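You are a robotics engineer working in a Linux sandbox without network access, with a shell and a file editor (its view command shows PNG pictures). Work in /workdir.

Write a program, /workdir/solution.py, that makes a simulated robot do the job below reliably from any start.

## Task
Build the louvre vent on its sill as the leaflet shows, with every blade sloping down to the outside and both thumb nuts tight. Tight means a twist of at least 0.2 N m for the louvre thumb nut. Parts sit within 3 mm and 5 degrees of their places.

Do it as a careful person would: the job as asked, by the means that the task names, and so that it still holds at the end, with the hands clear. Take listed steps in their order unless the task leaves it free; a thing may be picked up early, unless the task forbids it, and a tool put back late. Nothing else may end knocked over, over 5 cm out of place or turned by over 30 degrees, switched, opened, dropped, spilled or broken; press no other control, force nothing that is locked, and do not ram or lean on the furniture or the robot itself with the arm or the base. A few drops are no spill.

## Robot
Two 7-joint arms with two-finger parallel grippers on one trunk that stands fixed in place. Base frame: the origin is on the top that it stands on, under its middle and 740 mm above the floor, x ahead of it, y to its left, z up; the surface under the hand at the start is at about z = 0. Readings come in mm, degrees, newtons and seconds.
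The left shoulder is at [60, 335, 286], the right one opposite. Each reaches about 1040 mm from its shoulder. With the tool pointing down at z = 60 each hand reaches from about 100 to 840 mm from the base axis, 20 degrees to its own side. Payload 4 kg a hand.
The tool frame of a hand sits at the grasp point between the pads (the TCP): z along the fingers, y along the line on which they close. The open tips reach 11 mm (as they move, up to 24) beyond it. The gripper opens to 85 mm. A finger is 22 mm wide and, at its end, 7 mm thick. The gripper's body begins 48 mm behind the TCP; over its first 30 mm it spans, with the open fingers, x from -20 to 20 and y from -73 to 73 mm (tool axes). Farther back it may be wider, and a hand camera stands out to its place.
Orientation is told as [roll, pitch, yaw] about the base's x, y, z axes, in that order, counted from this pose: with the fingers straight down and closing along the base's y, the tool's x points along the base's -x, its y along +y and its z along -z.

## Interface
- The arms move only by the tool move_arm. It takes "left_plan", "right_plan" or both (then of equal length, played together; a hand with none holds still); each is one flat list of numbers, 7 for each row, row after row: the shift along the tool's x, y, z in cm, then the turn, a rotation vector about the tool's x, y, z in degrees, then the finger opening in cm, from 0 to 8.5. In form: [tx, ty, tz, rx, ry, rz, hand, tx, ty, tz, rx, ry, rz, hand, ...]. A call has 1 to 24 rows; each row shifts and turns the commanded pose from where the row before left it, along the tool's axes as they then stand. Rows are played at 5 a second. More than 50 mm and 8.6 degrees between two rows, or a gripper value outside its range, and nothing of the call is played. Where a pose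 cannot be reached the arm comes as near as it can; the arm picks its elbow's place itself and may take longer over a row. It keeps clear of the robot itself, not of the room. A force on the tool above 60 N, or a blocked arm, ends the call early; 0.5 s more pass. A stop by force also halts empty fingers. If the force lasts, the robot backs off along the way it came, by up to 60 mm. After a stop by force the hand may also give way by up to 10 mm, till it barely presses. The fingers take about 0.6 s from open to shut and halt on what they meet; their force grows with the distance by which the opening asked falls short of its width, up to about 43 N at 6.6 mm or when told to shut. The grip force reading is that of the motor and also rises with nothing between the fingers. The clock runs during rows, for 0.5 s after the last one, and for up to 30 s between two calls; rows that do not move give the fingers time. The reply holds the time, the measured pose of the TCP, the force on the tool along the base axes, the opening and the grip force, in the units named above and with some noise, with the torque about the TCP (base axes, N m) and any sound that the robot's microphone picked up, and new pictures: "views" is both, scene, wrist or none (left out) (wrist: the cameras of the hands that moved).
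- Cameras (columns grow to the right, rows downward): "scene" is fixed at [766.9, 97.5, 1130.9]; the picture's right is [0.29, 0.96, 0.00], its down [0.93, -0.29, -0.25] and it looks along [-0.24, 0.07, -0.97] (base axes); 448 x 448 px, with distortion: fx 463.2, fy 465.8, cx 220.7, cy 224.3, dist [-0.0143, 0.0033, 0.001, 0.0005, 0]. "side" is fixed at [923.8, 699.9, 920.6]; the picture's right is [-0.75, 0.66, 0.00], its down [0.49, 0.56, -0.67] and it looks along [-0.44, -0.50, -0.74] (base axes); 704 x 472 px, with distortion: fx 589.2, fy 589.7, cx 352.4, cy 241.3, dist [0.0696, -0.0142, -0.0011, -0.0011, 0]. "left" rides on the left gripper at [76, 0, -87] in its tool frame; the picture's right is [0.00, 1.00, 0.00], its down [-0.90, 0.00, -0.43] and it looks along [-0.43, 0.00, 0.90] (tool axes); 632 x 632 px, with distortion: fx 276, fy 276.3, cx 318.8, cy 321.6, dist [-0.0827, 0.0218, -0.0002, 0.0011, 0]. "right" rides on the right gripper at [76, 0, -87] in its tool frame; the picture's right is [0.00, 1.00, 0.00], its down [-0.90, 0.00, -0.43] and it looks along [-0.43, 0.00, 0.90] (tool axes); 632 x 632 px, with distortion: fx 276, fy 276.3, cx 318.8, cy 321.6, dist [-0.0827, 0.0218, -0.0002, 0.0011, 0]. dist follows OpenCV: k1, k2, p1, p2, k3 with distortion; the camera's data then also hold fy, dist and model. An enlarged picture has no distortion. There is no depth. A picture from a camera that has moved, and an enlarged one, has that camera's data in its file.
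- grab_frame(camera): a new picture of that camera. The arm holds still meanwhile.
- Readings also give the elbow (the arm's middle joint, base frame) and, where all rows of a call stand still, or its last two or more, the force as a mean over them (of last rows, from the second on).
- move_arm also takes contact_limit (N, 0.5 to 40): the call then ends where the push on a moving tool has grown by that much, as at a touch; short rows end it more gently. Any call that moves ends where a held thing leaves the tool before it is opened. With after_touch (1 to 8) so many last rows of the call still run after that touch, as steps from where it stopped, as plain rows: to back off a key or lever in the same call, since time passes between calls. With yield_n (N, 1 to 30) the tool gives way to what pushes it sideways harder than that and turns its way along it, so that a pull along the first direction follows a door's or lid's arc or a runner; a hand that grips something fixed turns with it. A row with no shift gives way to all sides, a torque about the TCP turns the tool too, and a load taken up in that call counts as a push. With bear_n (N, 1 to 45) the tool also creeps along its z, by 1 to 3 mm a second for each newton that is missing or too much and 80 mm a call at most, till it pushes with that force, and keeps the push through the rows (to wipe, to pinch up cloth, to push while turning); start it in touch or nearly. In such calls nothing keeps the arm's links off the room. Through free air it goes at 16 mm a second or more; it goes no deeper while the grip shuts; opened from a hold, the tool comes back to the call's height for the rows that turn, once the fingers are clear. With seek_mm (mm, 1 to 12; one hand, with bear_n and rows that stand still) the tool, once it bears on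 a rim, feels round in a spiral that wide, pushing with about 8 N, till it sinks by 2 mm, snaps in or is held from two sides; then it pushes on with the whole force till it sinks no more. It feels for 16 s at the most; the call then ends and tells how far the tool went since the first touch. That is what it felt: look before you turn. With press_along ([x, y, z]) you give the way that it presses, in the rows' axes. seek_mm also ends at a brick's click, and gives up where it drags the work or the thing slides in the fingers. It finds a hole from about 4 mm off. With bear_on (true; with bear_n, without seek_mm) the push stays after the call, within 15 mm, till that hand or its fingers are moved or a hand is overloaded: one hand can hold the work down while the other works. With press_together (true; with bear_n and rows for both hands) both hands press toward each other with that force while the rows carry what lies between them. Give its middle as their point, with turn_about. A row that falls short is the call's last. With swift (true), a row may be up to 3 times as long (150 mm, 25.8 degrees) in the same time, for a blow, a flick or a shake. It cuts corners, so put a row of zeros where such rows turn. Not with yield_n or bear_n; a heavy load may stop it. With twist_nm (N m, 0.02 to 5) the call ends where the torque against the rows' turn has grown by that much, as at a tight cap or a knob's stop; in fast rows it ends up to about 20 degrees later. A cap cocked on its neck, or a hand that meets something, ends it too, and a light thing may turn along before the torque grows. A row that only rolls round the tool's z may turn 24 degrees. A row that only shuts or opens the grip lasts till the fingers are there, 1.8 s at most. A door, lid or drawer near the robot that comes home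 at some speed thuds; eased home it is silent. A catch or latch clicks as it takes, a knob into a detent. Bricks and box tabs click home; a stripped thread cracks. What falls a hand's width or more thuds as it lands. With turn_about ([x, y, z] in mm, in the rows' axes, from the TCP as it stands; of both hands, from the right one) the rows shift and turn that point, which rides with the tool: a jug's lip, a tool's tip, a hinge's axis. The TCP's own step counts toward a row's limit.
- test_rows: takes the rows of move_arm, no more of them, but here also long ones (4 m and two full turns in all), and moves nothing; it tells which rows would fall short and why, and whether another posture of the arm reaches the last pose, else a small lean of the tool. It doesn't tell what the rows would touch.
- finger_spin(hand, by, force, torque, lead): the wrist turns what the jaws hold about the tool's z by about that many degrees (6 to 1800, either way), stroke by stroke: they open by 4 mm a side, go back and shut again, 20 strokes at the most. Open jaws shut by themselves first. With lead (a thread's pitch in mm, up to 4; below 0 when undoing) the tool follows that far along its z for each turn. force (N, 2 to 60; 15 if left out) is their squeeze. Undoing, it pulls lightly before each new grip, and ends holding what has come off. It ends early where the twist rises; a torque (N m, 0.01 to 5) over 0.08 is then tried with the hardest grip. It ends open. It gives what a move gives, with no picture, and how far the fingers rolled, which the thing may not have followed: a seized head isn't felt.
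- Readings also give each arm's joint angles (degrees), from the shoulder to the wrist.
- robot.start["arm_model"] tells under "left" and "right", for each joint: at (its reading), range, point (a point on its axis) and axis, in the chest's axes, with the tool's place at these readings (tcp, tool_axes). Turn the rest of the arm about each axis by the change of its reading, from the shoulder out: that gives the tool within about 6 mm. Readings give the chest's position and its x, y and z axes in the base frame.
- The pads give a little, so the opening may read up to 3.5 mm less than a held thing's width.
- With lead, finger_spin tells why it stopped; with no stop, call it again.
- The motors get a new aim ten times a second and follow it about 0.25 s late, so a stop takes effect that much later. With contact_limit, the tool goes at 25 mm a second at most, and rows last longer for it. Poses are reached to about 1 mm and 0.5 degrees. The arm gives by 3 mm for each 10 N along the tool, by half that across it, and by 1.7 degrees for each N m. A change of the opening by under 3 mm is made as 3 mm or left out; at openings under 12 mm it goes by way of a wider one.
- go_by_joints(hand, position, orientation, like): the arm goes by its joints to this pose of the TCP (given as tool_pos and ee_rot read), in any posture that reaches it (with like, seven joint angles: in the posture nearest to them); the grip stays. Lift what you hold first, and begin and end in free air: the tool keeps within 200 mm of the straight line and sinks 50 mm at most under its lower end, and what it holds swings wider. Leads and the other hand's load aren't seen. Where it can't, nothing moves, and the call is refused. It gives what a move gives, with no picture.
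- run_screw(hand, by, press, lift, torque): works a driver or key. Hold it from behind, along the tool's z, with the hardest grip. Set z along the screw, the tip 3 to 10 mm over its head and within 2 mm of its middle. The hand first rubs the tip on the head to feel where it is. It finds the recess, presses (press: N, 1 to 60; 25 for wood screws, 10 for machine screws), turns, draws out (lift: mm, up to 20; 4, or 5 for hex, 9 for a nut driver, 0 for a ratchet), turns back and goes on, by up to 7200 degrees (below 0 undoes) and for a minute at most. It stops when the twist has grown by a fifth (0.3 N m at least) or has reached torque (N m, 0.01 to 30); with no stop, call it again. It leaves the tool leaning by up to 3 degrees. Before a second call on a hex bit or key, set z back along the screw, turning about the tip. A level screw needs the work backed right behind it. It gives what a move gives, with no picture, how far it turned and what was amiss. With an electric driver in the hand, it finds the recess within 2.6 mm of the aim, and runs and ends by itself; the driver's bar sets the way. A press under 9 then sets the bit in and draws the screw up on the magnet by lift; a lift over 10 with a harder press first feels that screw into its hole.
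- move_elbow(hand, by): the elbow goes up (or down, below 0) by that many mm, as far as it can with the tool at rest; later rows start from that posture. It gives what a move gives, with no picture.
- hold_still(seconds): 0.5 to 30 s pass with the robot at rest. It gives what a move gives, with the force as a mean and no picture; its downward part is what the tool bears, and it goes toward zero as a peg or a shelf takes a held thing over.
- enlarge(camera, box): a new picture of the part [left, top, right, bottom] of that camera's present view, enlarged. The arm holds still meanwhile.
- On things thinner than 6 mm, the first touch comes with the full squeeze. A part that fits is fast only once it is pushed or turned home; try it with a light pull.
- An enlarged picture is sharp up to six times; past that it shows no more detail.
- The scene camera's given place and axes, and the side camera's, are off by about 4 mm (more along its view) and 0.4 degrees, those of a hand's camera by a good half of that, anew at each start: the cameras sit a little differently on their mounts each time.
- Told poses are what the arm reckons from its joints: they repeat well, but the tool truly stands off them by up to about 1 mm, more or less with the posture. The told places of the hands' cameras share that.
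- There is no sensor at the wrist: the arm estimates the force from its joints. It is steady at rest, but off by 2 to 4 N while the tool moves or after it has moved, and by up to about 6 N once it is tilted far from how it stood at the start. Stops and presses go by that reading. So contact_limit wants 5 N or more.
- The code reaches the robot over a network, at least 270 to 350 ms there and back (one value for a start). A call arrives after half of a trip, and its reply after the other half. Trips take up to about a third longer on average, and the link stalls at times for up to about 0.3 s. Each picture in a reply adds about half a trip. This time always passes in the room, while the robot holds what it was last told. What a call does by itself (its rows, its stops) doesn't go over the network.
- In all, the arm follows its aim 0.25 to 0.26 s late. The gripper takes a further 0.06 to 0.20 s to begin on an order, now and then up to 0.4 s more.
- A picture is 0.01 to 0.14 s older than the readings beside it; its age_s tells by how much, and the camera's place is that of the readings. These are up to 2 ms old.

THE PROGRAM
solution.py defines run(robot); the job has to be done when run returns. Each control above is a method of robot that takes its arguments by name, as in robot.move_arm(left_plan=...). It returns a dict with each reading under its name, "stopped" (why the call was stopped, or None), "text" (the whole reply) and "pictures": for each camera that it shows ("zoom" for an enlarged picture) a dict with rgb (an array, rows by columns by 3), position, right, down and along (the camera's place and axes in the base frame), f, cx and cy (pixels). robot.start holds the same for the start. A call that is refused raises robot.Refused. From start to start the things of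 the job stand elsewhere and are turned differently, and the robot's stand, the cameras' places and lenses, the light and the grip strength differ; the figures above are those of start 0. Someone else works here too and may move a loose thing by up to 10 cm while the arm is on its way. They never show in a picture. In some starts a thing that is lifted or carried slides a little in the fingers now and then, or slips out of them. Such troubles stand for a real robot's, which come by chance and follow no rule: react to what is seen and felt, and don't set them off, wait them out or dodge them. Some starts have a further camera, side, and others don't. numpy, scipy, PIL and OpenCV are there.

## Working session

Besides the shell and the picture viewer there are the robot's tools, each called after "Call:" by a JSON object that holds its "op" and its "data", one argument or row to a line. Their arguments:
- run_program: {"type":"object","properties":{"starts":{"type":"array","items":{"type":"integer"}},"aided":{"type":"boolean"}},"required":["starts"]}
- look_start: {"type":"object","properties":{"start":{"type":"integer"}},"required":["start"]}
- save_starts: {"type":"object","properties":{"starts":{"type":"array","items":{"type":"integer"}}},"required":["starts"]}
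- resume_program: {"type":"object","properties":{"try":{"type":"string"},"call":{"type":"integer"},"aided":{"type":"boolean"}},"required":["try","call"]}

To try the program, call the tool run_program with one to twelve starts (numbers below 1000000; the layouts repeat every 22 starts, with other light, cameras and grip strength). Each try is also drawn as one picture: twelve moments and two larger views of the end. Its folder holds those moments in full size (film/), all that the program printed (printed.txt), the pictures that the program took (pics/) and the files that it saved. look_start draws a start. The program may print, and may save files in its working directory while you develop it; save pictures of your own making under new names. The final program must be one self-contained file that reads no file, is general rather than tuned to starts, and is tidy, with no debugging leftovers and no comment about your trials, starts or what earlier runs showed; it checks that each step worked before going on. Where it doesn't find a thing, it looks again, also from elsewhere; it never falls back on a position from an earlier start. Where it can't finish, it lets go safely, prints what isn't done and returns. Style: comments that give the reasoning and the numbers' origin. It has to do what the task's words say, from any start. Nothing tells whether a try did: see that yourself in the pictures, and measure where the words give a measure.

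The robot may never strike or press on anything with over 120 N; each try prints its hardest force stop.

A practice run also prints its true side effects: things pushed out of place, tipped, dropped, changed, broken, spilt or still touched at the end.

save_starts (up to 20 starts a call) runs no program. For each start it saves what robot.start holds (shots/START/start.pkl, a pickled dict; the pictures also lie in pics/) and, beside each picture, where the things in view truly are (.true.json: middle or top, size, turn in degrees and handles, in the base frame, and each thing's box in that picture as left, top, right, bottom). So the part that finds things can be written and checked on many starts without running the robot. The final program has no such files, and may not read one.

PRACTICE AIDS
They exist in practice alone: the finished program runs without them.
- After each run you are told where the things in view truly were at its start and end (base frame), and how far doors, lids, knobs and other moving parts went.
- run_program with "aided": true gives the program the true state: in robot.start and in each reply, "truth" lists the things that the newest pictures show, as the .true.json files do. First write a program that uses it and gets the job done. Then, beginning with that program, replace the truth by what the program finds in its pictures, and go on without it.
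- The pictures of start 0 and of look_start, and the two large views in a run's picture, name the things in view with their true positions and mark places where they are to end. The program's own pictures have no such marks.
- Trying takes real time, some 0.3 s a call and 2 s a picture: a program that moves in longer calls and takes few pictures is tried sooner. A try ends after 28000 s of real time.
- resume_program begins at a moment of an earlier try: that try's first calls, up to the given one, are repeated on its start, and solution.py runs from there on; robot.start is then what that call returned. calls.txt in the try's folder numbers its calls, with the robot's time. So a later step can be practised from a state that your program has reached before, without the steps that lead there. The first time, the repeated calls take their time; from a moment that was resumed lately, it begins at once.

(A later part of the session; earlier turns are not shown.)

```bash
cd /workdir && cat src/a_base.py src/b_shapes.py
```

```text
"""Builds the louvre vent as its leaflet shows.

Order: four times a pair of holders and a blade, then the two jamb channels, the head and the
two thumb nuts.  Every part is found by fitting its edges to hand-camera pictures, looked at
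again just before it is gripped, measured in the fingers, set down by touch and checked by eye.

Lengths are mm, angles degrees, forces N.  Poses are 4 x 4 matrices in the robot's base frame.
The sill's own frame: x runs from the black holders' post to the grey holders' post, y points
to the inside (away from the OUTSIDE label), z is up and starts on the table.
"""
import itertools

import cv2
import numpy as np
from scipy import ndimage
from scipy.spatial import ConvexHull
from scipy.spatial.transform import Rotation

X, Y, Z = np.eye(3)
DOWN = np.diag([-1.0, 1.0, -1.0])   # the tool's axes when its orientation reads [0, 0, 0]


class Trouble(Exception):
    """A step did not work; the text says what was seen or felt."""


# ------------------------------------------------------------------------------------ geometry

def unit(v):
    v = np.asarray(v, float)
    return v / np.linalg.norm(v, axis=-1, keepdims=True)


def pose(position=(0, 0, 0), axes=None):
    T = np.eye(4)
    T[:3, 3] = position
    if axes is not None:
        T[:3, :3] = axes
    return T


def shift(x=0.0, y=0.0, z=0.0):
    return pose((x, y, z))


def turn(axis, degrees):
    return pose(axes=Rotation.from_rotvec(np.asarray(axis) * degrees, degrees=True).as_matrix())


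def twist(six):
    """The small motion with this shift and rotation vector."""
    return pose(six[:3], Rotation.from_rotvec(six[3:], degrees=True).as_matrix())


def inverse(T):
    return pose(-T[:3, :3].T @ T[:3, 3], T[:3, :3].T)


def carry(T, points):
    return np.asarray(points) @ T[:3, :3].T + T[:3, 3]


def apart(A, B):
    """Shift and rotation vector that lead from pose A to pose B, in A's axes."""
    D = inverse(A) @ B
    return np.r_[D[:3, 3], Rotation.from_matrix(D[:3, :3]).as_rotvec(degrees=True)]


def between(A, B, share):
    return A @ twist(apart(A, B) * share)


def distance(A, B):
    return float(np.linalg.norm(A[:3, 3] - B[:3, 3]))


def angle(A, B):
    return float(np.linalg.norm(apart(A, B)[3:]))


def ramp(value, low, high):
    return np.clip((value - low) / (high - low), 0, 1)


def box(x, y, z, T=np.eye(4)):
    """A box between these limits as 15 numbers: middle, half sizes, axes."""
    limits = np.sort(np.array([x, y, z], float), axis=1)
    return np.r_[carry(T, limits.mean(1)), (limits[:, 1] - limits[:, 0]) / 2, T[:3, :3].ravel()]


def move_boxes(T, boxes):
    """Boxes (k, 15) carried by one pose, or by n poses to give (n, k, 15)."""
    R, t = T[..., None, :3, :3], T[..., None, :3, 3]
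    middle = (R @ boxes[:, :3, None])[..., 0] + t
    axes = R @ boxes[:, 6:].reshape(-1, 3, 3)
    return np.concatenate([middle, np.broadcast_to(boxes[:, 3:6], middle.shape),
                           axes.reshape(middle.shape[:-1] + (9,))], -1)


def box_corners(b):
    signs = np.array(list(itertools.product((-1, 1), repeat=3)))
    return (signs * b[3:6]) @ b[6:].reshape(3, 3).T + b[:3]


def box_planes(b):
    normals = np.r_[b[6:].reshape(3, 3).T, -b[6:].reshape(3, 3).T]
    return np.c_[normals, -normals @ b[:3] - np.tile(b[3:6], 2)]


def point_gaps(points, boxes):
    """Distances (n, k) from points to boxes."""
    local = np.einsum('nki,kij->nkj', points[:, None] - boxes[:, :3], boxes[:, 6:].reshape(-1, 3, 3))
    return np.linalg.norm(np.maximum(np.abs(local) - boxes[:, 3:6], 0), axis=-1)


def box_gaps(a, b):
    """Gaps between boxes, pair by pair: the widest along the 15 axes that can separate them."""
    Ra, Rb = a[:, 6:].reshape(-1, 3, 3).swapaxes(1, 2), b[:, 6:].reshape(-1, 3, 3).swapaxes(1, 2)
    crossed = np.cross(Ra[:, :, None], Rb[:, None]).reshape(-1, 9, 3)
    size = np.linalg.norm(crossed, axis=-1, keepdims=True)
    axes = np.concatenate([Ra, Rb, crossed / np.maximum(size, 1e-3)], 1)
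    gap = np.abs(axes @ (b[:, :3] - a[:, :3])[..., None])
    gap -= np.abs(axes @ Ra.swapaxes(1, 2)) @ a[:, 3:6, None] + np.abs(axes @ Rb.swapaxes(1, 2)) @ b[:, 3:6, None]
    gap[:, 6:][size < 1e-3] = -np.inf
    return gap[..., 0].max(1)


def blocked(points, eye, solids):
    """Which points have one of these convex solids (arrays of planes) between them and the eye."""
    hidden = np.zeros(len(points), bool)
    for planes in solids:
        height = points @ planes[:, :3].T + planes[:, 3] + 0.1
        slope = (eye - points) @ planes[:, :3].T
        share = -height / np.where(np.abs(slope) < 1e-9, 1e-9, slope)
        enter = np.where(slope < 0, share, 0).max(1).clip(0)
        hidden |= enter < np.where(slope >= 0, share, 1).min(1).clip(None, 1)
    return hidden


# --------------------------------------------------------------------------------------- parts
# All sizes were triangulated from enlarged hand-camera pictures of the parts.

SILL_TOP = 20.0
POST_X = 112.5          # the posts stand this far either side of the sill's middle
POST_TOP = 179.5
STUD_TOP = 198.0
PITCH = 40.0            # a holder's height
FRAME_TOP = SILL_TOP + 4 * PITCH
RACK_FLOOR = 8.0        # the blades' lower edges in their rack
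SLOTS = (-52.5, -17.5, 17.5, 52.5)


def prism(axis, low, high, outline):
    """Corners of a convex outline, given in the other two axes, drawn out along an axis."""
    return np.array([np.insert(np.array(p, float), axis, end) for end in (low, high) for p in outline])


def block(x, y, z):
    return box_corners(box(x, y, z))


def circle(radius, x=0.0, y=0.0, sides=16):
    a = np.arange(sides) * 2 * np.pi / sides
    return np.c_[x + radius * np.cos(a), y + radius * np.sin(a)]


def drawn(outline, z, up=1):
    """A closed line on a level face: the rim of a hole, say."""
    return np.c_[outline, np.full(len(outline), z)], up * Z


class Shape:
    """A part as convex solids, with the edges that a camera can see on it.

    points, tangents: samples of the edges; faces: the normals of the two faces at each;
    inside: points well within the outline from any side; boxes: what the planner keeps clear of.
    """

    def __init__(self, colour, solids, rims, boxes, spacing, half_turn=False):
        self.colour, self.half_turn = colour, half_turn
        self.boxes = np.array(boxes)
        self.corners = np.concatenate(solids)
        self.middle = (self.corners.min(0) + self.corners.max(0)) / 2
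        self.radius = np.linalg.norm(self.corners - self.middle, axis=1).max()
        hulls = [ConvexHull(s) for s in solids]
        self.solids = [np.unique(h.equations.round(6), axis=0) for h in hulls]
        edges = []
        for k, hull in enumerate(hulls):
            for i, j in zip(*np.nonzero(hull.neighbors > np.arange(len(hull.neighbors))[:, None])):
                normals = hull.equations[[i, hull.neighbors[i, j]], :3]
                if normals[0] @ normals[1] < 0.999:
                    edges.append((*hull.points[np.delete(hull.simplices[i], j)], normals, k))
        for line, normal in rims:
            edges += [(a, b, np.array([normal, normal]), -1) for a, b in zip(line, np.roll(line, 1, 0))]
        samples = []
        for a, b, normals, owner in edges:
            n = max(1, round(np.linalg.norm(b - a) / spacing))
            for p in a + (b - a) * (np.arange(n)[:, None] + 0.5) / n:
                # Where two solids meet there is a seam, not an edge.
                if owner < 0 or not any(k != owner and (s[:, :3] @ p + s[:, 3]).max() < 0.05
                                        for k, s in enumerate(self.solids)):
                    samples.append((p, unit(b - a), normals, owner < 0, np.linalg.norm(b - a) / n))
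        self.points, self.tangents, self.faces, self.rim, self.length = map(np.array, zip(*samples))
        self.sharp = self.rim | ((self.faces[:, 0] * self.faces[:, 1]).sum(1) < 0.76)
        random = np.random.default_rng(0)
        cloud = random.uniform(self.corners.min(0), self.corners.max(0), (4000, 3))
        within = np.any([(cloud @ s[:, :3].T + s[:, 3]).max(1) < 0 for s in self.solids], 0)
        self.inside = cloud[within][:48]

    def edges_seen(self, T, eye, others=()):
        """Indices of the edge samples that show from the eye, and which of them are outline."""
        local = carry(inverse(T), eye)
        facing = (self.faces * unit(local - self.points)[:, None]).sum(-1) > 0.02
        outline = facing[:, 0] != facing[:, 1]
        index = np.nonzero(outline | (self.sharp & facing[:, 0]))[0]
        index = index[~blocked(self.points[index], local, self.solids)]
        index = index[~blocked(carry(T, self.points[index]), eye, others)]
        return index, outline[index]


def holder_shape(side, colour):
    """Origin: the foot of the bore.  The ledge faces -side * x and falls toward -y at 45 degrees."""
    ledge = (-21 * side, -10 * side)
    solids = [prism(1, -20, 20, [(x * side, z) for x, z in ((-10, 0), (10, 0), (10, 40), (-8, 40), (-10, 37))]),
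              prism(0, *ledge, [(-14, 0), (20, 0), (20, 34), (16, 34), (-14, 4)]),
              prism(0, *ledge, [(-20, 0), (-14, 0), (-14, 4), (-20, 10)])]
    bore = [(-4.3, -9.3), (4.3, -9.3), (4.3, 9.3), (-4.3, 9.3)]
    return Shape(colour, solids, [drawn(bore, 40), drawn(bore, 0, -1)],
                 [box((-10, 10), (-20, 20), (0, 40)), box(ledge, (-20, 20), (0, 34))], 2.5)


def sill_shape():
    end = POST_X + 28
    solids = [prism(0, -end, end, [(28, 0), (28, SILL_TOP), (-25, SILL_TOP), (-34, 14), (-34, 0)])]
    boxes, rims = [box((-end - 16, end + 16), (-50, 44), (0, 12)), box((-end, end), (-34, 28), (0, SILL_TOP))], []
    for s in (-1, 1):
        x = s * POST_X
        solids.append(prism(0, x - 4, x + 4, [(-9, SILL_TOP), (9, SILL_TOP), (9, POST_TOP - 4), (6.5, POST_TOP),
                                              (-6.5, POST_TOP), (-9, POST_TOP - 4)]))
        solids.append(np.r_[prism(2, POST_TOP, STUD_TOP - 1, circle(3, x)), drawn(circle(2, x), STUD_TOP)[0]])
        boxes += [box((x - 4, x + 4), (-9, 9), (0, POST_TOP)), box((x - 3, x + 3), (-3, 3), (0, STUD_TOP))]
        # The wooden stops at the corners, each with a hexagon screw.
        for y, t in ((28.2, 1), (-34.2, -1)):
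            solids.append(block((s * (end - 22), s * (end + 0.2)), (y, y + 16 * t), (0, 10)))
            solids.append(block((s * (end + 0.2), s * (end + 16.2)), (y - 10 * t, y + 16 * t), (0, 10)))
            rims.append(drawn(circle(2.7, s * (end + 8.2), y + 8 * t, 6), 12))
    return Shape('green', solids, rims, boxes, 4.0)


def channel_shape():
    """Origin: the middle of its foot.  It is open toward +x; the flanges' ends are chamfered."""
    solids = [block((-16, -14), (-22.5, 22.5), (0, 160))]
    solids += [prism(2, 0, 160, [(x, s * y) for x, y in ((-14, 20.5), (13, 20.5), (16, 22), (16, 22.5), (-14, 22.5))])
               for s in (-1, 1)]
    return Shape('green', solids, [], [box((-16, 16), (-22.5, 22.5), (0, 160))], 4.0)


# The leaflet is an A3 board that leans back by 30 degrees; its origin is the middle of its foot.
LEAN_BACK = turn(X, -30)
SHAPES = {
    'grey holder': holder_shape(1, 'grey'),
    'black holder': holder_shape(-1, 'black'),
    'sill': sill_shape(),
    'channel': channel_shape(),
    'blade': Shape('cream', [block((-101, 101), (-2, 2), (0, 45))], [],
                   [box((-101, 101), (-2, 2), (0, 45))], 3.0, half_turn=True),
    'rack': Shape('cream', [block((-101, 101), (y - 2, y + 2), (RACK_FLOOR, RACK_FLOOR + 45)) for y in SLOTS], [],
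                  [box((-80, 80), (-75, 75), (0, 25))], 5.0, half_turn=True),
    'head': Shape('green', [block((-128.5, 128.5), (-26, 26), (0, 12))],
                  [drawn(circle(3.8, s * POST_X, 0, 12), 12) for s in (-1, 1)],
                  [box((-128.5, 128.5), (-26, 26), (0, 12))], 4.0, half_turn=True),
    'nut': Shape('brass', [np.r_[prism(2, 6, 15.2, circle(13.1, sides=24)), drawn(circle(12.4, sides=24), 16)[0]]],
                 [drawn(circle(3.25, sides=12), 16)], [box((-13, 13), (-13, 13), (0, 16))], 3.0, half_turn=True),
    'leaflet': Shape('paper', [carry(LEAN_BACK, block((-210, 210), (0, 2), (1, 302)))], [],
                     [box((-212, 212), (-2, 6), (0, 304), LEAN_BACK), box((-212, 212), (80, 190), (0, 130))], 12.0),
}
```

```bash
cd /workdir && cat src/c_vision.py
```

```text
# -------------------------------------------------------------------------------------- vision

BINS = 8    # edge directions told apart in the search


class Picture:
    """One picture with its camera.  Work is done on the logarithm of the colours, so that an
    edge or a hue counts the same in shade as in light."""

    def __init__(self, data, wood=None, fix=np.eye(4)):
        self.told = pose(data['position'], Rotation.from_matrix(
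            np.array([data['right'], data['down'], data['along']]).T).as_matrix())
        self.focal = np.array([data['f'], data.get('fy', data['f'])])
        self.centre = np.array([data['cx'], data['cy']])
        self.dist = data.get('dist')
        self.rgb = np.asarray(data['rgb'], np.float32)
        self.size = np.array(self.rgb.shape[1::-1])
        self.free = np.ones(self.rgb.shape[:2], np.uint8)   # 0 where the robot is in the way
        self.cache = {}
        self.set_fix(fix)
        self.wood = self.table_colour(wood)

    def set_fix(self, fix):
        self.frame = self.told @ fix
        self.eye = self.frame[:3, 3]

    def project(self, points, frame=None):
        frame = self.frame if frame is None else frame
        local = (points - frame[:3, 3]) @ frame[:3, :3]
        xy = np.clip(local[..., :2] / np.maximum(local[..., 2:], 1.0), -2, 2)
        if self.dist is not None:
            k1, k2, p1, p2, k3 = self.dist
            x, y = xy[..., 0], xy[..., 1]
            r = x * x + y * y
            grow = 1 + r * (k1 + r * (k2 + r * k3))
            xy = np.stack([x * grow + 2 * p1 * x * y + p2 * (r + 2 * x * x),
                           y * grow + p1 * (r + 2 * y * y) + 2 * p2 * x * y], -1)
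        return xy * self.focal + self.centre

    def scale(self, point):
        """Pixels per mm at a point."""
        return self.focal[0] / max((point - self.eye) @ self.frame[:3, 2], 30.0)

    def sample(self, image, uv, smooth=True):
        maps = np.ascontiguousarray(uv, np.float32).reshape(-1, uv.shape[-2], 2)
        out = cv2.remap(image, maps, None, cv2.INTER_LINEAR if smooth else cv2.INTER_NEAREST)
        return out.reshape(uv.shape[:-1] + image.shape[2:])

    def shows(self, points):
        uv = self.project(points)
        return (self.sample(self.free, uv, False) > 0) & ((uv > 3) & (uv < self.size - 4)).all(-1)

    def cover(self, corners):
        """Marks the outline of something that hides what lies behind it."""
        if ((corners - self.eye) @ self.frame[:3, 2]).max() > 0:
            cv2.fillConvexPoly(self.free, cv2.convexHull(self.project(corners).astype(np.int32)), 0)

    def log(self, blur):
        if ('log', blur) not in self.cache:
            # The offset of 10 grey levels keeps the grain of black areas from counting as edges.
            self.cache['log', blur] = np.log(cv2.GaussianBlur(self.rgb, (0, 0), blur) + 10)
        return self.cache['log', blur]

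    def table_colour(self, known):
        """The table's colour, against which all others are told: the warmest third of what lies
        in front of the robot, or what matches the hue that this camera is known to give it."""
        log = self.log(1.0)
        if known is None:
            grid = np.stack(np.meshgrid(np.arange(60, 620, 6.0), np.arange(-350, 400, 6.0), [0.0]), -1).reshape(-1, 3)
            colours = self.sample(log, self.project(grid))[self.shows(grid)]
            colours = colours if len(colours) > 200 else log[::6, ::6].reshape(-1, 3)
            warmth = colours @ [2, -1, -1]
            return np.median(colours[warmth >= np.percentile(warmth, 65)], 0)
        colours = log[::6, ::6].reshape(-1, 3) - known
        alike = np.abs(colours - colours[:, 1:2]).max(1) < 0.08
        return known + (np.median(colours[alike, 1]) if alike.sum() > 300 else 0)

    def paint(self, colour):
        """How much each pixel looks like this colour, 0 to 1.  Against the table, the parts'
        red/green and blue/green ratios measure (logarithms): green -0.7, 0.1; holders -0.17, 0.4;
        blades -0.1, 0.2; brass 0, -0.4."""
        if colour not in self.cache:
            d = self.log(1.0) - self.wood.astype(np.float32)
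            light, red, blue = d[..., 1], d[..., 0] - d[..., 1], d[..., 2] - d[..., 1]
            plain = ramp(red, -0.45, -0.3)
            self.cache[colour] = {
                'green': lambda: ramp(-red - 0.4 * blue, 0.1, 0.28),
                'black': lambda: plain * ramp(blue, 0.1, 0.24) * ramp(-light, 0.15, 0.55),
                'grey': lambda: plain * ramp(blue, 0.12, 0.26) * ramp(light, -1.1, -0.7),
                'cream': lambda: plain * ramp(blue - red, 0.08, 0.2) * ramp(-blue, -0.42, -0.32) * ramp(light, -0.6, 0.1),
                'paper': lambda: ramp(blue - red, 0.1, 0.22) * ramp(blue, 0.03, 0.12) * ramp(red, -0.3, -0.2),
                'brass': lambda: np.maximum(ramp(-blue, 0.08, 0.25), ramp(light, 0.45, 0.7)) * plain,
            }[colour]().astype(np.float32)
        return self.cache[colour]

    def evidence(self, tolerance):
        """For each edge direction, how surely there is such an edge within this many pixels."""
        step = max(1, int(tolerance / 1.5))
        spread = int(round(tolerance / step))
        if (step, spread) not in self.cache:
            log = np.ascontiguousarray(self.log(max(0.8, 0.5 * step))[::step, ::step])
            gx, gy = cv2.Sobel(log, -1, 1, 0, scale=0.25), cv2.Sobel(log, -1, 0, 1, scale=0.25)
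            xx, xy, yy = (gx * gx).mean(2), (gx * gy).mean(2), (gy * gy).mean(2)
            maps = []
            for a in np.arange(BINS) * np.pi / BINS:
                c, s = np.float32(np.cos(a)), np.float32(np.sin(a))
                across = np.maximum(c * c * xx + 2 * c * s * xy + s * s * yy, 0)
                edge = np.maximum(np.sqrt(across) - 1.5 * np.sqrt(np.maximum(xx + yy - across, 0)) - 0.015, 0)
                edge = edge / (edge + 0.07)
                if spread:
                    wide = cv2.dilate(edge, cv2.getStructuringElement(cv2.MORPH_ELLIPSE, (2 * spread + 1,) * 2))
                    edge = 0.7 * wide + 0.3 * cv2.blur(edge, (3, 3))
                maps.append(edge)
            self.cache[step, spread] = np.array(maps)
        return self.cache[step, spread], step


def edge_samples(picture, shape, T, others=(), most=None):
    """The shape's visible edge samples: points, pixels, normals in the picture (pointing out of
    the shape where they are outline), whether they are outline, and their indices."""
    index, outline = shape.edges_seen(T, picture.eye, others)
    if most and len(index) > most:
        keep = np.linspace(0, len(index) - 1, most).astype(int)
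        index, outline = index[keep], outline[keep]
    points = carry(T, shape.points[index])
    uv = picture.project(points)
    along = picture.project(points + 0.2 * shape.tangents[index] @ T[:3, :3].T) - uv
    normals = along[:, ::-1] * [1, -1] / np.maximum(np.linalg.norm(along, axis=1, keepdims=True), 1e-9)
    out = picture.project(points + 0.2 * shape.faces[index].sum(1) @ T[:3, :3].T) - uv
    normals[(normals * out).sum(1) < 0] *= -1
    return points, uv, normals, outline, index


def match(picture, shape, T, shifts, tolerance, others=()):
    """How well the shape fits the picture, 0 to 1, for each of these shifts (n, 3) of its pose.

    Edges count most; its colour has to fill the outline and to end there.  What is hidden or
    outside the picture counts as a poor match, so that a clear view wins over a doubtful one."""
    points, uv, normals, outline, index = edge_samples(picture, shape, T, others, 160)
    if len(points) < 12:
        return np.zeros(len(shifts))
    scale = picture.scale(points.mean(0))
    maps, step = picture.evidence(tolerance * scale)

    def shifted(points, uv):
        rates = np.stack([picture.project(points + e) - uv for e in np.eye(3)], 1)
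        return (uv[:, None] + shifts @ rates).astype(np.float32)

    def mean(values, uv, weights, unknown):
        seen = picture.sample(picture.free, uv, False)
        return weights @ np.where(seen, values, unknown) / max(weights.sum(), 1e-9)

    at = shifted(points, uv)
    bins = np.round(np.arctan2(normals[:, 1], normals[:, 0]) * BINS / np.pi).astype(int) % BINS
    cell = np.clip(np.rint(at / step).astype(np.int32), 0, np.array(maps.shape[:0:-1]) - 1)
    weights = shape.length[index] * np.where(shape.rim[index], 1.5, np.where(outline, 1.0, 0.6))
    edges = mean(maps[bins[:, None], cell[..., 1], cell[..., 0]], at, weights, 0.3)
    paint = picture.paint(shape.colour)
    body = carry(T, shape.inside)
    body = body[~blocked(body, picture.eye, others)]
    fill = beyond = 0.5
    if len(body):
        within = shifted(body, picture.project(body))
        fill = mean(picture.sample(paint, within), within, np.ones(len(body)), 0.4)
    if outline.any():
        past = at[outline] + (normals[outline] * (2 + 2 * tolerance * scale))[:, None].astype(np.float32)
        beyond = mean(picture.sample(paint, past), past, np.ones(len(past)), 0.5)
    return edges * (0.35 + 0.65 * fill) * (1 - 0.3 * beyond)


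def search(pictures, shape, T, axis, turns, plane, reach, step, others=()):
    """The best match among turns about an axis through the shape's middle and shifts of up to
    reach along the two directions of a plane.  Gives the score and the pose."""
    steps = np.arange(-round(reach / step), round(reach / step) + 1) * step
    shifts = np.array(list(itertools.product(steps, steps))) @ np.array(plane)
    middle = pose(carry(T, shape.middle))
    best = (-1.0, T)
    for degrees in turns:
        turned = middle @ turn(axis, degrees) @ inverse(middle) @ T
        scores = np.mean([match(p, shape, turned, shifts, 0.7 * step, others) for p in pictures], 0)
        if scores.max() > best[0]:
            best = (float(scores.max()), pose(shifts[scores.argmax()]) @ turned)
    return best


def home_in(pictures, shape, T, axis, plane, reach, swing, others=(), finest=0.6):
    """search in ever finer steps, from a pose that is right within reach and swing."""
    middle = carry(T, shape.middle)
    finest = max(finest, 0.7 / max(p.scale(middle) for p in pictures))
    arm = np.linalg.norm(np.cross(carry(T, shape.corners) - middle, axis), axis=1).max()
    step = max(reach / 6, finest)
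    while True:
        degrees = np.degrees(1.6 * step / arm)
        n = int(np.ceil(swing / degrees))
        turns = np.arange(-n, n + 1) * swing / max(n, 1)
        score, T = search(pictures, shape, T, axis, turns, plane, reach, step, others)
        if step <= finest:
            return score, T
        reach, swing, step = 1.5 * step, min(swing, 1.2 * degrees), max(step / 2.5, finest)


def proposals(picture, shape, rest, middle, reach, count):
    """Poses on the table, within reach of middle, where the shape's colour fills its outline.

    The picture is laid out on level planes, where moving the shape only shifts its points."""
    cell = 4.0 if shape.radius < 100 else 7.0
    pad = int(shape.radius / cell) + 6
    n = int(reach / cell)
    steps = np.arange(-n - pad, n + pad + 1) * cell
    grid = np.stack(np.meshgrid(middle[0] + steps, middle[1] + steps, indexing='ij'), -1)
    inside = carry(rest, shape.inside)
    flat = carry(rest, shape.corners)
    top = flat[flat[:, 2] > flat[:, 2].max() - 8] if shape.colour == 'paper' else flat
    low, high = top.min(0) - 9, top.max(0) + 9
    around = [(x, y, flat[:, 2].max()) for s in np.linspace(0, 1, 5) for x, y in (
        (low[0] + s * (high[0] - low[0]), low[1]), (low[0] + s * (high[0] - low[0]), high[1]),
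        (low[0], low[1] + s * (high[1] - low[1])), (high[0], low[1] + s * (high[1] - low[1])))]
    points = np.r_[inside, around]
    weights = np.r_[np.full(len(inside), 1 / len(inside)), np.full(len(around), -0.7 / len(around))]
    rise = max(8.0, np.ptp(points[:, 2]) / 8)
    levels = np.round(points[:, 2] / rise).astype(int)
    planes = {}
    for level in set(levels):
        uv = picture.project(np.dstack([grid, np.full(grid.shape[:2], level * rise)]))
        seen = picture.sample(picture.free, uv, False)
        planes[level] = cv2.blur(np.where(seen, picture.sample(picture.paint(shape.colour), uv), np.float32(0.2)), (2, 2))
    yaws = np.arange(0, 180 if shape.half_turn else 360, 30 if shape.radius < 40 else 15 if shape.radius < 100 else 6)
    scores = np.zeros((len(yaws), 2 * n + 1, 2 * n + 1), np.float32)
    for score, yaw in zip(scores, yaws):
        cells = np.round(carry(turn(Z, yaw), points)[:, :2] / cell).astype(int).clip(-pad, pad) + pad
        for (i, j), level, weight in zip(cells, levels, weights):
            score += np.float32(weight) * planes[level][i:i + 2 * n + 1, j:j + 2 * n + 1]
    best = scores.max(0)
    peaks = np.argwhere((best >= ndimage.maximum_filter(best, 5)) & (best > 0.15))
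    peaks = sorted(peaks, key=lambda p: -best[tuple(p)])[:count]
    return [shift(*grid[i + pad, j + pad]) @ turn(Z, yaws[scores[:, i, j].argmax()]) @ rest for i, j in peaks]


def detect(picture, kind, middle, reach, count, rest=np.eye(4), others=()):
    """Up to count (score, pose) of a kind of thing that rests on the table, the best first."""
    shape = SHAPES[kind]
    found = []
    for T in proposals(picture, shape, rest, middle, reach, 2 * count + 4):
        swing = 0 if kind == 'nut' else 180 if shape.radius < 100 else 8
        span = 12 if shape.radius < 100 else 24
        flips = (0, 180) if kind == 'sill' else (0,)
        found += [home_in([picture], shape, T @ turn(Z, flip), Z, (X, Y), span, swing, others, 1.0) for flip in flips]
    kept = []
    for score, T in sorted(found, key=lambda f: -f[0]):
        if not any(overlap(kind, T, kind, other) for _, other in kept):
            kept.append((score, T))
    return kept[:count]


def overlap(kind_a, A, kind_b, B):
    a, b = move_boxes(A, SHAPES[kind_a].boxes), move_boxes(B, SHAPES[kind_b].boxes)
    margin = 12 if kind_a == kind_b == 'blade' else -3
    return box_gaps(np.repeat(a, len(b), 0), np.tile(b, (len(a), 1))).min() < margin
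```

```bash
cd /workdir && cat src/d_arm.py; cat data.py mont.py t4.py t5.py
```

```text
# ----------------------------------------------------------------------------------------- arms

CEILING = 205.0     # nothing on the table but the leaflet stands higher than the studs
CAMERA = pose((76, 0, -87), np.array([Y, unit((-0.902, 0, -0.432)), unit((-0.432, 0, 0.902))]).T)
# The pole in the robot's middle with its clamp, and the arms' bases (measured in pictures).
POLE = np.array([box((-20, 20), (-20, 20), (0, 1200)), box((-46, 46), (-46, 46), (0, 130))])
BASES = np.array([box((14, 106), (s * 284, s * 376), (0, 300)) for s in (1, -1)])


def tip_reach(gap):
    """How far the finger tips stand beyond the TCP: they swing on links 57 mm long."""
    return np.sqrt(57.15 ** 2 - (gap / 2 - 5.4) ** 2) - 32.6


def hand_boxes(gap):
    """The gripper in its tool frame, measured in pictures of it from the side."""
    tip, half = tip_reach(gap), gap / 2
    boxes = [box((-19, 19), (-63 - gap / 8, 63 + gap / 8), (-103, -49)),    # palm and links
             box((-54, -30), (-18, 18), (-122, -85)),                       # the box opposite the camera
             box((-13, 13), (-14, 14), (-26, 0), CAMERA @ turn(Z, 90)),     # the camera
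             box((35, 80), (-44, 44), (-168, -138))]                        # the housing above it
    for s in (-1, 1):
        boxes += [box((-11, 11), (s * half, s * (half + 12)), (tip - 40, tip)),
                  box((-15, 15), (s * half, s * (half + 32)), (tip - 62, tip - 40)),
                  box((-19, 19), (s * max(half - 10, 0), s * (half + 42)), (-52, min(tip - 60, -39)))]
    return np.array(boxes)


def hand_clearance(poses, boxes, obstacles, floor=0.0, most=40.0):
    """The least gap, up to most, between boxes that ride on the tool and the obstacles or the floor."""
    moved = move_boxes(poses, boxes)
    lowest = moved[..., 2] - (np.abs(moved[..., 12:15]) * moved[..., 3:6]).sum(-1)
    least = np.minimum(lowest.min(1) - floor, most)
    flat = moved.reshape(-1, 15)
    if len(obstacles):
        i, k = np.nonzero(point_gaps(flat[:, :3], obstacles) < most + np.linalg.norm(flat[:, 3:6], axis=1)[:, None])
        if len(i):
            np.minimum.at(least, i // len(boxes), box_gaps(flat[i], obstacles[k]))
    return least


class Chain:
    """One arm's kinematics, from the model that the robot gives.  Works on rows of joint angles."""

    def __init__(self, model, chest):
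        self.at = np.array(model['at'], float)
        self.low, self.high = np.array(model['range'], float).T
        self.point = carry(chest, model['point'])
        self.axis = unit(model['axis']) @ chest[:3, :3].T
        self.tool = chest @ pose(model['tcp'], Rotation.from_matrix(np.array(model['tool_axes']).T).as_matrix())
        # With all joints at zero the arm stands straight up; its axes are then along z, y, z, ...
        tool, points, axes = (a[0] for a in self.forward(np.zeros((1, 7))))
        self.sign = np.sign(axes[np.arange(7), [2, 1, 2, 1, 2, 1, 2]])
        self.upright = tool[:3, :3].round()
        self.shoulder = np.r_[points[0, :2], points[1, 2]]
        self.upper, self.fore, self.hand = np.diff([points[1, 2], points[3, 2], points[5, 2], tool[2, 3]])

    def forward(self, q):
        """Tool poses, and each joint's point and axis."""
        n = len(q)
        turns = Rotation.from_rotvec(((q - self.at)[..., None] * self.axis).reshape(-1, 3), degrees=True)
        turns = turns.as_matrix().reshape(n, 7, 3, 3)
        T = np.tile(np.eye(4), (n, 1, 1))
        points, axes = np.zeros((2, n, 7, 3))
        for j in range(7):
            points[:, j] = T[:, :3, :3] @ self.point[j] + T[:, :3, 3]
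            axes[:, j] = T[:, :3, :3] @ self.axis[j]
            T[:, :3, :3] = T[:, :3, :3] @ turns[:, j]
            T[:, :3, 3] = points[:, j] - T[:, :3, :3] @ self.point[j]
        return T @ self.tool, points, axes

    def follow(self, q, goals, rounds=3):
        """Least joint motion from q to the goal poses, as the arm itself does it, and what is left over."""
        for k in range(rounds + 1):
            T, points, axes = self.forward(q)
            miss = np.c_[(goals[:, :3, 3] - T[:, :3, 3]) / 300,
                         Rotation.from_matrix(goals[:, :3, :3] @ T[:, :3, :3].swapaxes(1, 2)).as_rotvec()]
            if k == rounds:
                return q, 300 * np.linalg.norm(miss, axis=1)
            J = np.concatenate([np.cross(axes, T[:, None, :3, 3] - points) / 300, axes], 2)
            step = J @ np.linalg.solve(J.swapaxes(1, 2) @ J + 4e-4 * np.eye(6), miss[..., None])
            q = q + np.degrees(step[..., 0]).clip(-25, 25)

    def postures(self, goals, swivel):
        """Joint angles for the goal poses with the elbow swung out of the upright by swivel degrees."""
        def about(axis, a):
            return Rotation.from_rotvec(a[:, None] * axis).as_matrix()

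        wrist = goals[:, :3, 3] - self.hand * goals[:, :3, 2] - self.shoulder
        far = np.linalg.norm(wrist, axis=1).clip(150, self.upper + self.fore - 1)[:, None]
        line = unit(wrist)
        side = unit(np.cross(Z, line) + 1e-9)
        a = np.radians(swivel)[:, None]
        ahead = (self.upper ** 2 - self.fore ** 2 + far ** 2) / (2 * far)
        elbow = ahead * line + np.sqrt(np.maximum(self.upper ** 2 - ahead ** 2, 0)) * (
            np.cos(a) * np.cross(line, side) + np.sin(a) * side)
        back = np.where((elbow[:, :2] * wrist[:, :2]).sum(1) < 0, -1, 1)
        q1 = np.arctan2(back * elbow[:, 1], back * elbow[:, 0])
        q2 = back * np.arccos(unit(elbow)[:, 2])
        R = about(Z, q1) @ about(Y, q2)
        fore = (unit(far * line - elbow)[:, None] @ R)[:, 0]
        q3, q4 = np.arctan2(fore[:, 1], fore[:, 0]), np.arccos(fore[:, 2].clip(-1, 1))
        M = (R @ about(Z, q3) @ about(Y, q4)).swapaxes(1, 2) @ goals[:, :3, :3] @ self.upright.T
        bend = np.where(M[:, 0, 2] < -0.3 * np.abs(M[:, 1, 2]), -1, 1)
        q5, q7 = np.arctan2(bend * M[:, 1, 2], bend * M[:, 0, 2]), np.arctan2(bend * M[:, 2, 1], -bend * M[:, 2, 0])
        q6 = bend * np.arccos(M[:, 2, 2].clip(-1, 1))
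        return self.follow(np.degrees(np.c_[q1, q2, q3, q4, q5, q6, q7]) * self.sign, goals, 5)

    def spare(self, q):
        """Degrees left to the nearest joint limit; a nearly straight elbow counts as one."""
        return np.minimum(np.minimum(q - self.low, self.high - q).min(-1), (q[..., 3] - 12) / 2)

    def balls(self, q):
        """Tool poses, and the links as balls: middles (n, k, 3) and radii; upper arm first."""
        T, points, _ = self.forward(q)
        ends = (points[:, 1], points[:, 3], points[:, 5], T[:, :3, 3] - 128 * T[:, :3, 2])
        middles, radii = [], []
        for a, b, n, radius, joint in zip(ends, ends[1:], (7, 7, 7), (48, 44, 41), (60, 50, 44)):
            middles += [a + (b - a) * k / n for k in range(1, n + 1)]
            radii += [radius] * (n - 1) + [joint]
        return T, np.stack(middles, 1), np.array(radii, float)


class Arm:
    """One arm: where it is, where it was told to be, and its moves."""

    def __init__(self, robot, name):
        start = robot.start
        self.robot, self.name, self.side = robot, name, 1 if name == 'left' else -1
        self.chain = Chain(start['arm_model'][name], pose(start['chest position'], np.array(start['chest axes']).T))
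        self.fix = np.eye(4)    # from the camera's told pose to its true one
        self.wood = None        # the table's colour in this camera
        self.load = np.zeros((0, 15))   # what it holds, as boxes in the tool frame
        self.read(start)
        self.aim, self.opening = self.tool, 85.0

    def read(self, reply):
        def get(key):
            return np.array(reply[f'{self.name}_{key}'], float)

        self.tool = pose(get('tool_pos'), Rotation.from_euler('xyz', get('ee_rot'), degrees=True).as_matrix() @ DOWN)
        self.q, self.force, self.moment = get('joint angles'), get('ft_force'), get('moment')
        self.gap = float(get('finger_gap'))
        return reply

    def boxes(self):
        """The arm as an obstacle for the other one."""
        T, middles, radii = self.chain.balls(self.q[None])
        links = [box(*(m[:, None] + [-r, r])) for m, r in zip(middles[0], radii + 10)]
        return np.r_[links, move_boxes(T[0], np.r_[hand_boxes(self.gap), self.load])]

    def link_clearance(self, q, obstacles, floor=0.0):
        """Tool poses, and the least gap between the links and the obstacles, the floor, the arm's
        own base or the room behind the robot, of which nothing is known."""
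        T, middles, radii = self.chain.balls(q)
        flat = middles.reshape(-1, 3)
        own = BASES[[0 if self.side > 0 else 1]]
        gaps = point_gaps(flat, obstacles).min(1).reshape(len(q), -1) - radii
        gaps[:, 9:] = np.minimum(gaps, point_gaps(flat, own).reshape(len(q), -1) - radii)[:, 9:]
        gaps = np.minimum(gaps, np.minimum(middles[..., 2] - floor, middles[..., 0] + 330) - radii)
        folded = np.linalg.norm(middles[:, -1, None] - middles[:, :4], axis=-1).min(1) - 130
        return T, np.minimum(gaps.min(1), folded)

    def rows(self, goals, opening, step):
        rows, at = [], self.aim
        for goal in goals:
            n = int(max(1, np.ceil(distance(at, goal) / step), np.ceil(angle(at, goal) / min(8.0, step / 4))))
            for a, b in itertools.pairwise([between(at, goal, k / n) for k in range(n + 1)]):
                rows.append(np.r_[apart(a, b) * [0.1, 0.1, 0.1, 1, 1, 1], opening / 10])
            at = goal
        return rows

    def move(self, *goals, opening=None, step=30.0, rest=0, **options):
        """Straight moves through the goal poses, then rest rows standing still.  Gives why the
        move was stopped, or None."""
        self.opening = self.opening if opening is None else opening
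        rows = self.rows(goals, self.opening, step) + [np.r_[np.zeros(6), self.opening / 10]] * rest
        goal = goals[-1] if goals else self.aim
        for k in range(0, len(rows), 24):
            plan = [float(v) for v in np.concatenate(rows[k:k + 24])]
            self.reply = self.read(self.robot.move_arm(**{f'{self.name}_plan': plan}, **options))
            if self.reply['stopped']:
                self.aim = self.tool
                return self.reply['stopped']
        # An arm that falls short carries on from where it is, not from what it was told.
        short = distance(self.tool, goal) > 8 or angle(self.tool, goal) > 3
        self.aim = self.tool if short else goal
        return 'the arm fell short' if short else None

    def go_by_joints(self, q):
        goal = self.chain.forward(q[None])[0][0]
        self.reply = self.read(self.robot.go_by_joints(
            hand=self.name, position=goal[:3, 3].tolist(), like=q.tolist(),
            orientation=Rotation.from_matrix(goal[:3, :3] @ DOWN).as_euler('xyz', degrees=True).tolist()))
        self.aim = self.tool
        if self.reply['stopped'] or distance(self.tool, goal) > 10:
            raise Trouble(f'the {self.name} arm was stopped on its way: {self.reply["stopped"]}')


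def line_of(goals, n):
    """n + 1 poses along the straight moves through the goals, the goals among them."""
    each = max(1, n // max(len(goals) - 1, 1))
    poses = [between(a, b, k / each) for a, b in itertools.pairwise(goals) for k in range(each)]
    return np.array(poses + [goals[-1]] * (n + 1 - len(poses)))


SWIVELS = np.array([0.0, -15, 15, -30, 30, -50, 50])


def best_postures(arm, paths, obstacles):
    """For each path of tool poses (p, n, 4, 4) the best posture to begin it in, and its merit:
    1 with 20 degrees left at every joint and 30 mm round the links, 0 or less if it cannot be done."""
    goals = np.repeat(paths, len(SWIVELS), 0)
    swivel = np.tile(SWIVELS, len(paths))
    first, miss = arm.chain.postures(goals[:, 0], swivel)
    merit = np.ones(len(goals))
    alive = np.arange(len(goals))
    q, moved = first, np.zeros(len(goals))
    for k in range(paths.shape[1]):
        if k:
            was = q
            q, miss = arm.chain.follow(q, goals[alive, k])
            moved = np.abs(q - was).max(1)
        gap = arm.link_clearance(q, obstacles)[1]
        # Wrist joints that have to swing far for a short step are near a singular posture.
        now = np.min([(arm.chain.spare(q) - 3) / 17, (gap - 4) / 26, (45 - moved) / 30, np.where(miss < 1, 1, -1)], 0)
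        merit[alive] = np.minimum(merit[alive], now)
        q, alive = q[now > 0], alive[now > 0]
        if not len(alive):
            break
    merit = np.where(merit > 0, merit * (1 - np.abs(swivel) / 400), merit).reshape(len(paths), -1)
    best = merit.argmax(1)
    return first.reshape(len(paths), -1, 7)[np.arange(len(paths)), best], merit.max(1)


def route(arm, goal, obstacles, random, floor=CEILING, margin=25.0):
    """Postures that lead to the goal posture through free air above the floor height."""
    boxes = np.r_[hand_boxes(arm.gap), arm.load]
    tall = obstacles[[box_corners(b)[:, 2].max() > floor for b in obstacles]]
    around = np.r_[tall, BASES]

    def gaps(q):
        T, links = arm.link_clearance(q, tall, floor)
        upright = np.where(T[:, 2, 2] < -0.3, 99, -99)   # what is held is not swung about
        return np.min([links, hand_clearance(T, boxes, around, floor), upright], 0)

    ends = np.array([arm.q, goal])
    at_ends = gaps(ends)

    def steps(a, b):
        return np.linspace(a, b, int(np.abs(b - a).max() / 3) + 2)

    def free(a, b):
        # Near an end that is itself close to something, the margin may be that small.
        q = steps(a, b)
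        need = (at_ends - 1.5 + 0.5 * np.abs(q[:, None] - ends).max(2)).min(1)
        return (gaps(q) > np.minimum(need, margin)).all()

    def raised(q, by):
        T = arm.chain.forward(q[None])[0]
        return arm.chain.follow(q[None], shift(z=by) @ T)[0][0].clip(arm.chain.low + 3, arm.chain.high - 3)

    def tree_search():
        trees = [[(arm.q, None)], [(goal, None)]]
        for k in range(1500):
            target = raised(ends[0] + random.random() * (ends[1] - ends[0]), 80)
            target = (target + random.normal(0, 10 + k / 25, 7)).clip(arm.chain.low + 6, arm.chain.high - 6)
            linked = []
            for tree in trees:
                near = int(np.argmin([np.linalg.norm((q - target)[:6]) for q, _ in tree]))
                for share in (1, 0.4, 0.15):
                    q = tree[near][0] + share * (target - tree[near][0])
                    if free(tree[near][0], q):
                        tree.append((q, near))
                        linked.append(share == 1)
                        break
            if linked == [True, True]:
                halves = [[], []]
                for tree, half in zip(trees, halves):
                    node = len(tree) - 1
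                    while node is not None:
                        half.append(tree[node][0])
                        node = tree[node][1]
                return halves[0][::-1] + halves[1][1:]
        raise Trouble(f'no free way for the {arm.name} arm')

    simple = [[arm.q, goal]] + [[arm.q, raised(ends.mean(0), h), goal] for h in (50, 100, 170)]
    simple += [[arm.q, raised(arm.q, h), raised(goal, h), goal] for h in (50, 100, 170)]
    way = next((w for w in simple if all(free(a, b) for a, b in itertools.pairwise(w))), None) or tree_search()
    short = [way[0]]
    while len(way) > 1:
        k = next(k for k in range(len(way) - 1, 0, -1) if k == 1 or free(way[0], way[k]))
        way = way[k:]
        short.append(way[0])

    def pieces(a, b):
        # go_by_joints takes only ways that keep within 200 mm of straight and sink 50 mm at most.
        p = arm.chain.forward(np.linspace(a, b, 9))[0][:, :3, 3]
        bulge = np.linalg.norm(p - np.linspace(p[0], p[-1], 9), axis=1).max()
        if bulge < 140 and p[:, 2].min() > min(p[0, 2], p[-1, 2]) - 30:
            return [b]
        return pieces(a, (a + b) / 2) + pieces((a + b) / 2, b)

    return [q for a, b in itertools.pairwise(short) for q in pieces(a, b)]


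import json,glob,pickle,os,numpy as np
STARTS=sorted(int(d) for d in os.listdir('/workdir/shots'))
def load(i):
    s=pickle.load(open(f'/workdir/shots/{i}/start.pkl','rb')); T={}
    for f in glob.glob(f'/workdir/shots/{i}/pics/*.true.json'):
        for t in json.load(open(f))['things']: T[(t['name'],tuple(t['centre']))]=t
    return s,list(T.values())
def runpic(run,n):
    import cv2
    c=json.load(open(f'/workdir/runs/{run}/pics/{n}.json'))
    for k in('position','right','down','along'): c[k]=np.array(c[k])
    c['rgb']=cv2.imread(f'/workdir/runs/{run}/pics/{n}.png')[...,::-1].copy()
    return c
import sys, cv2, numpy as np
def mont(paths, cols, out, size=None, labels=None):
    ims=[cv2.imread(p) if isinstance(p,str) else p for p in paths]
    if size: ims=[cv2.resize(i,(size,int(size*i.shape[0]/i.shape[1])),interpolation=cv2.INTER_AREA if i.shape[1]>size else cv2.INTER_CUBIC) for i in ims]
    h=max(i.shape[0] for i in ims); w=max(i.shape[1] for i in ims)
    rows=(len(ims)+cols-1)//cols
    M=np.zeros((rows*h,cols*w,3),np.uint8)
    for k,i in enumerate(ims):
        r,c=divmod(k,cols); M[r*h:r*h+i.shape[0],c*w:c*w+i.shape[1]]=i
        if labels: cv2.putText(M,str(labels[k]),(c*w+4,r*h+16),0,0.55,(0,255,255),2)
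    cv2.imwrite(out,M)
if __name__=='__main__':
    out=sys.argv[1]; cols=int(sys.argv[2]); size=int(sys.argv[3]); p=sys.argv[4:]
    mont(p,cols,out,size or None,[x.split('/')[-1][:-4] for x in p])
import sys,time
from data import *; from sol import *
from mont import mont
def draw(im,pic,kind,T,col=(0,0,255),s=1):
    _,uv,_,_,_=edge_samples(pic,SHAPES[kind],T)
    for u,v in uv: cv2.circle(im,(int(round((u+.5)*s-.5)),int(round((v+.5)*s-.5))),0 if s<2 else 1,col,-1)
if __name__=='__main__':
  ims=[]
  for i,cam in((0,'left'),(1,'left'),(6,'left'),(9,'right')):
    s,Tr=load(i); p=Picture(s['pictures'][cam]); p.free[440:]=0
    im=cv2.resize(s['pictures'][cam]['rgb'][:440,:,::-1],None,fx=1.5,fy=1.5,interpolation=cv2.INTER_CUBIC)
    for kind,n in(('sill',1),('leaflet',1),('head',1),('channel',2),('blade',4),('grey holder',4),('black holder',4),('nut',2)):
        t=time.time(); f=detect(p,kind,(380,50),560,n+1,shift(z=8) if kind=='blade' else np.eye(4))
        out=[]
        for sc,T in f:
            c=carry(T,SHAPES[kind].middle); e=min([np.linalg.norm(c[:2]-t_['centre'][:2]) for t_ in Tr if kind.split()[-1] in t_['name']]+[999])
            out.append(f'{sc:.2f}/{e:.0f}')
        print(i,kind,out,round(time.time()-t,1))
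        for sc,T in f[:n]: draw(im,p,kind,T,s=1.5,col=(0,0,255) if sc>.35 else (255,0,0))
    ims.append(im)
  mont(ims,2,'v/a.png')
import sys,time
from data import *; from sol import *
from t4 import draw
from mont import mont
class Fake:
    def __init__(s,st): s.start=st
def mask(p,arms,own=None):
    for a in arms:
        for b in move_boxes(a.tool,hand_boxes(a.gap)[[0,4,5,6,7,8,9]] if a is own else hand_boxes(a.gap)): p.cover(box_corners(b))
        if a is not own:
            _,m,r=a.chain.balls(a.q[None])
            for c,rr in zip(m[0],r): p.cover(c+rr*np.c_[circle(1),np.zeros(16)]@p.frame[:3,:3].T)
    for b in np.r_[BASES,[box((-20,20),(-20,20),(z,z+100)) for z in range(0,800,100)],POLE[1:]]:
        if ((box_corners(b)-p.eye)@p.frame[:3,2]).min()>20: p.cover(box_corners(b))
if __name__=='__main__':
  out={}
  for i in range(22):
    s,Tr=load(i); arms=[Arm(Fake(s),h) for h in('left','right')]
    best={}
    for cam in('scene','side','left','right'):
        p=Picture(s['pictures'][cam]); mask(p,arms,{'left':arms[0],'right':arms[1]}.get(cam))
        for kind in('sill','leaflet','rack'):
            f=detect(p,kind,(350,0),500,1)
            if f: best.setdefault(kind,[]).append((f[0][0],cam,f[0][1]))
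    print(i,end=' ')
    for k,v in best.items():
        v.sort(key=lambda x:-x[0]); print(k,' '.join(f'{c[:2]}{sc:.2f}/{distance(T,v[0][2]):.0f}/{angle(T,v[0][2]):.0f}' for sc,c,T in v),end=' | ')
    print()
    out[i]={k:v[0][2] for k,v in best.items()}
  pickle.dump(out,open('fixed.pkl','wb'))
```

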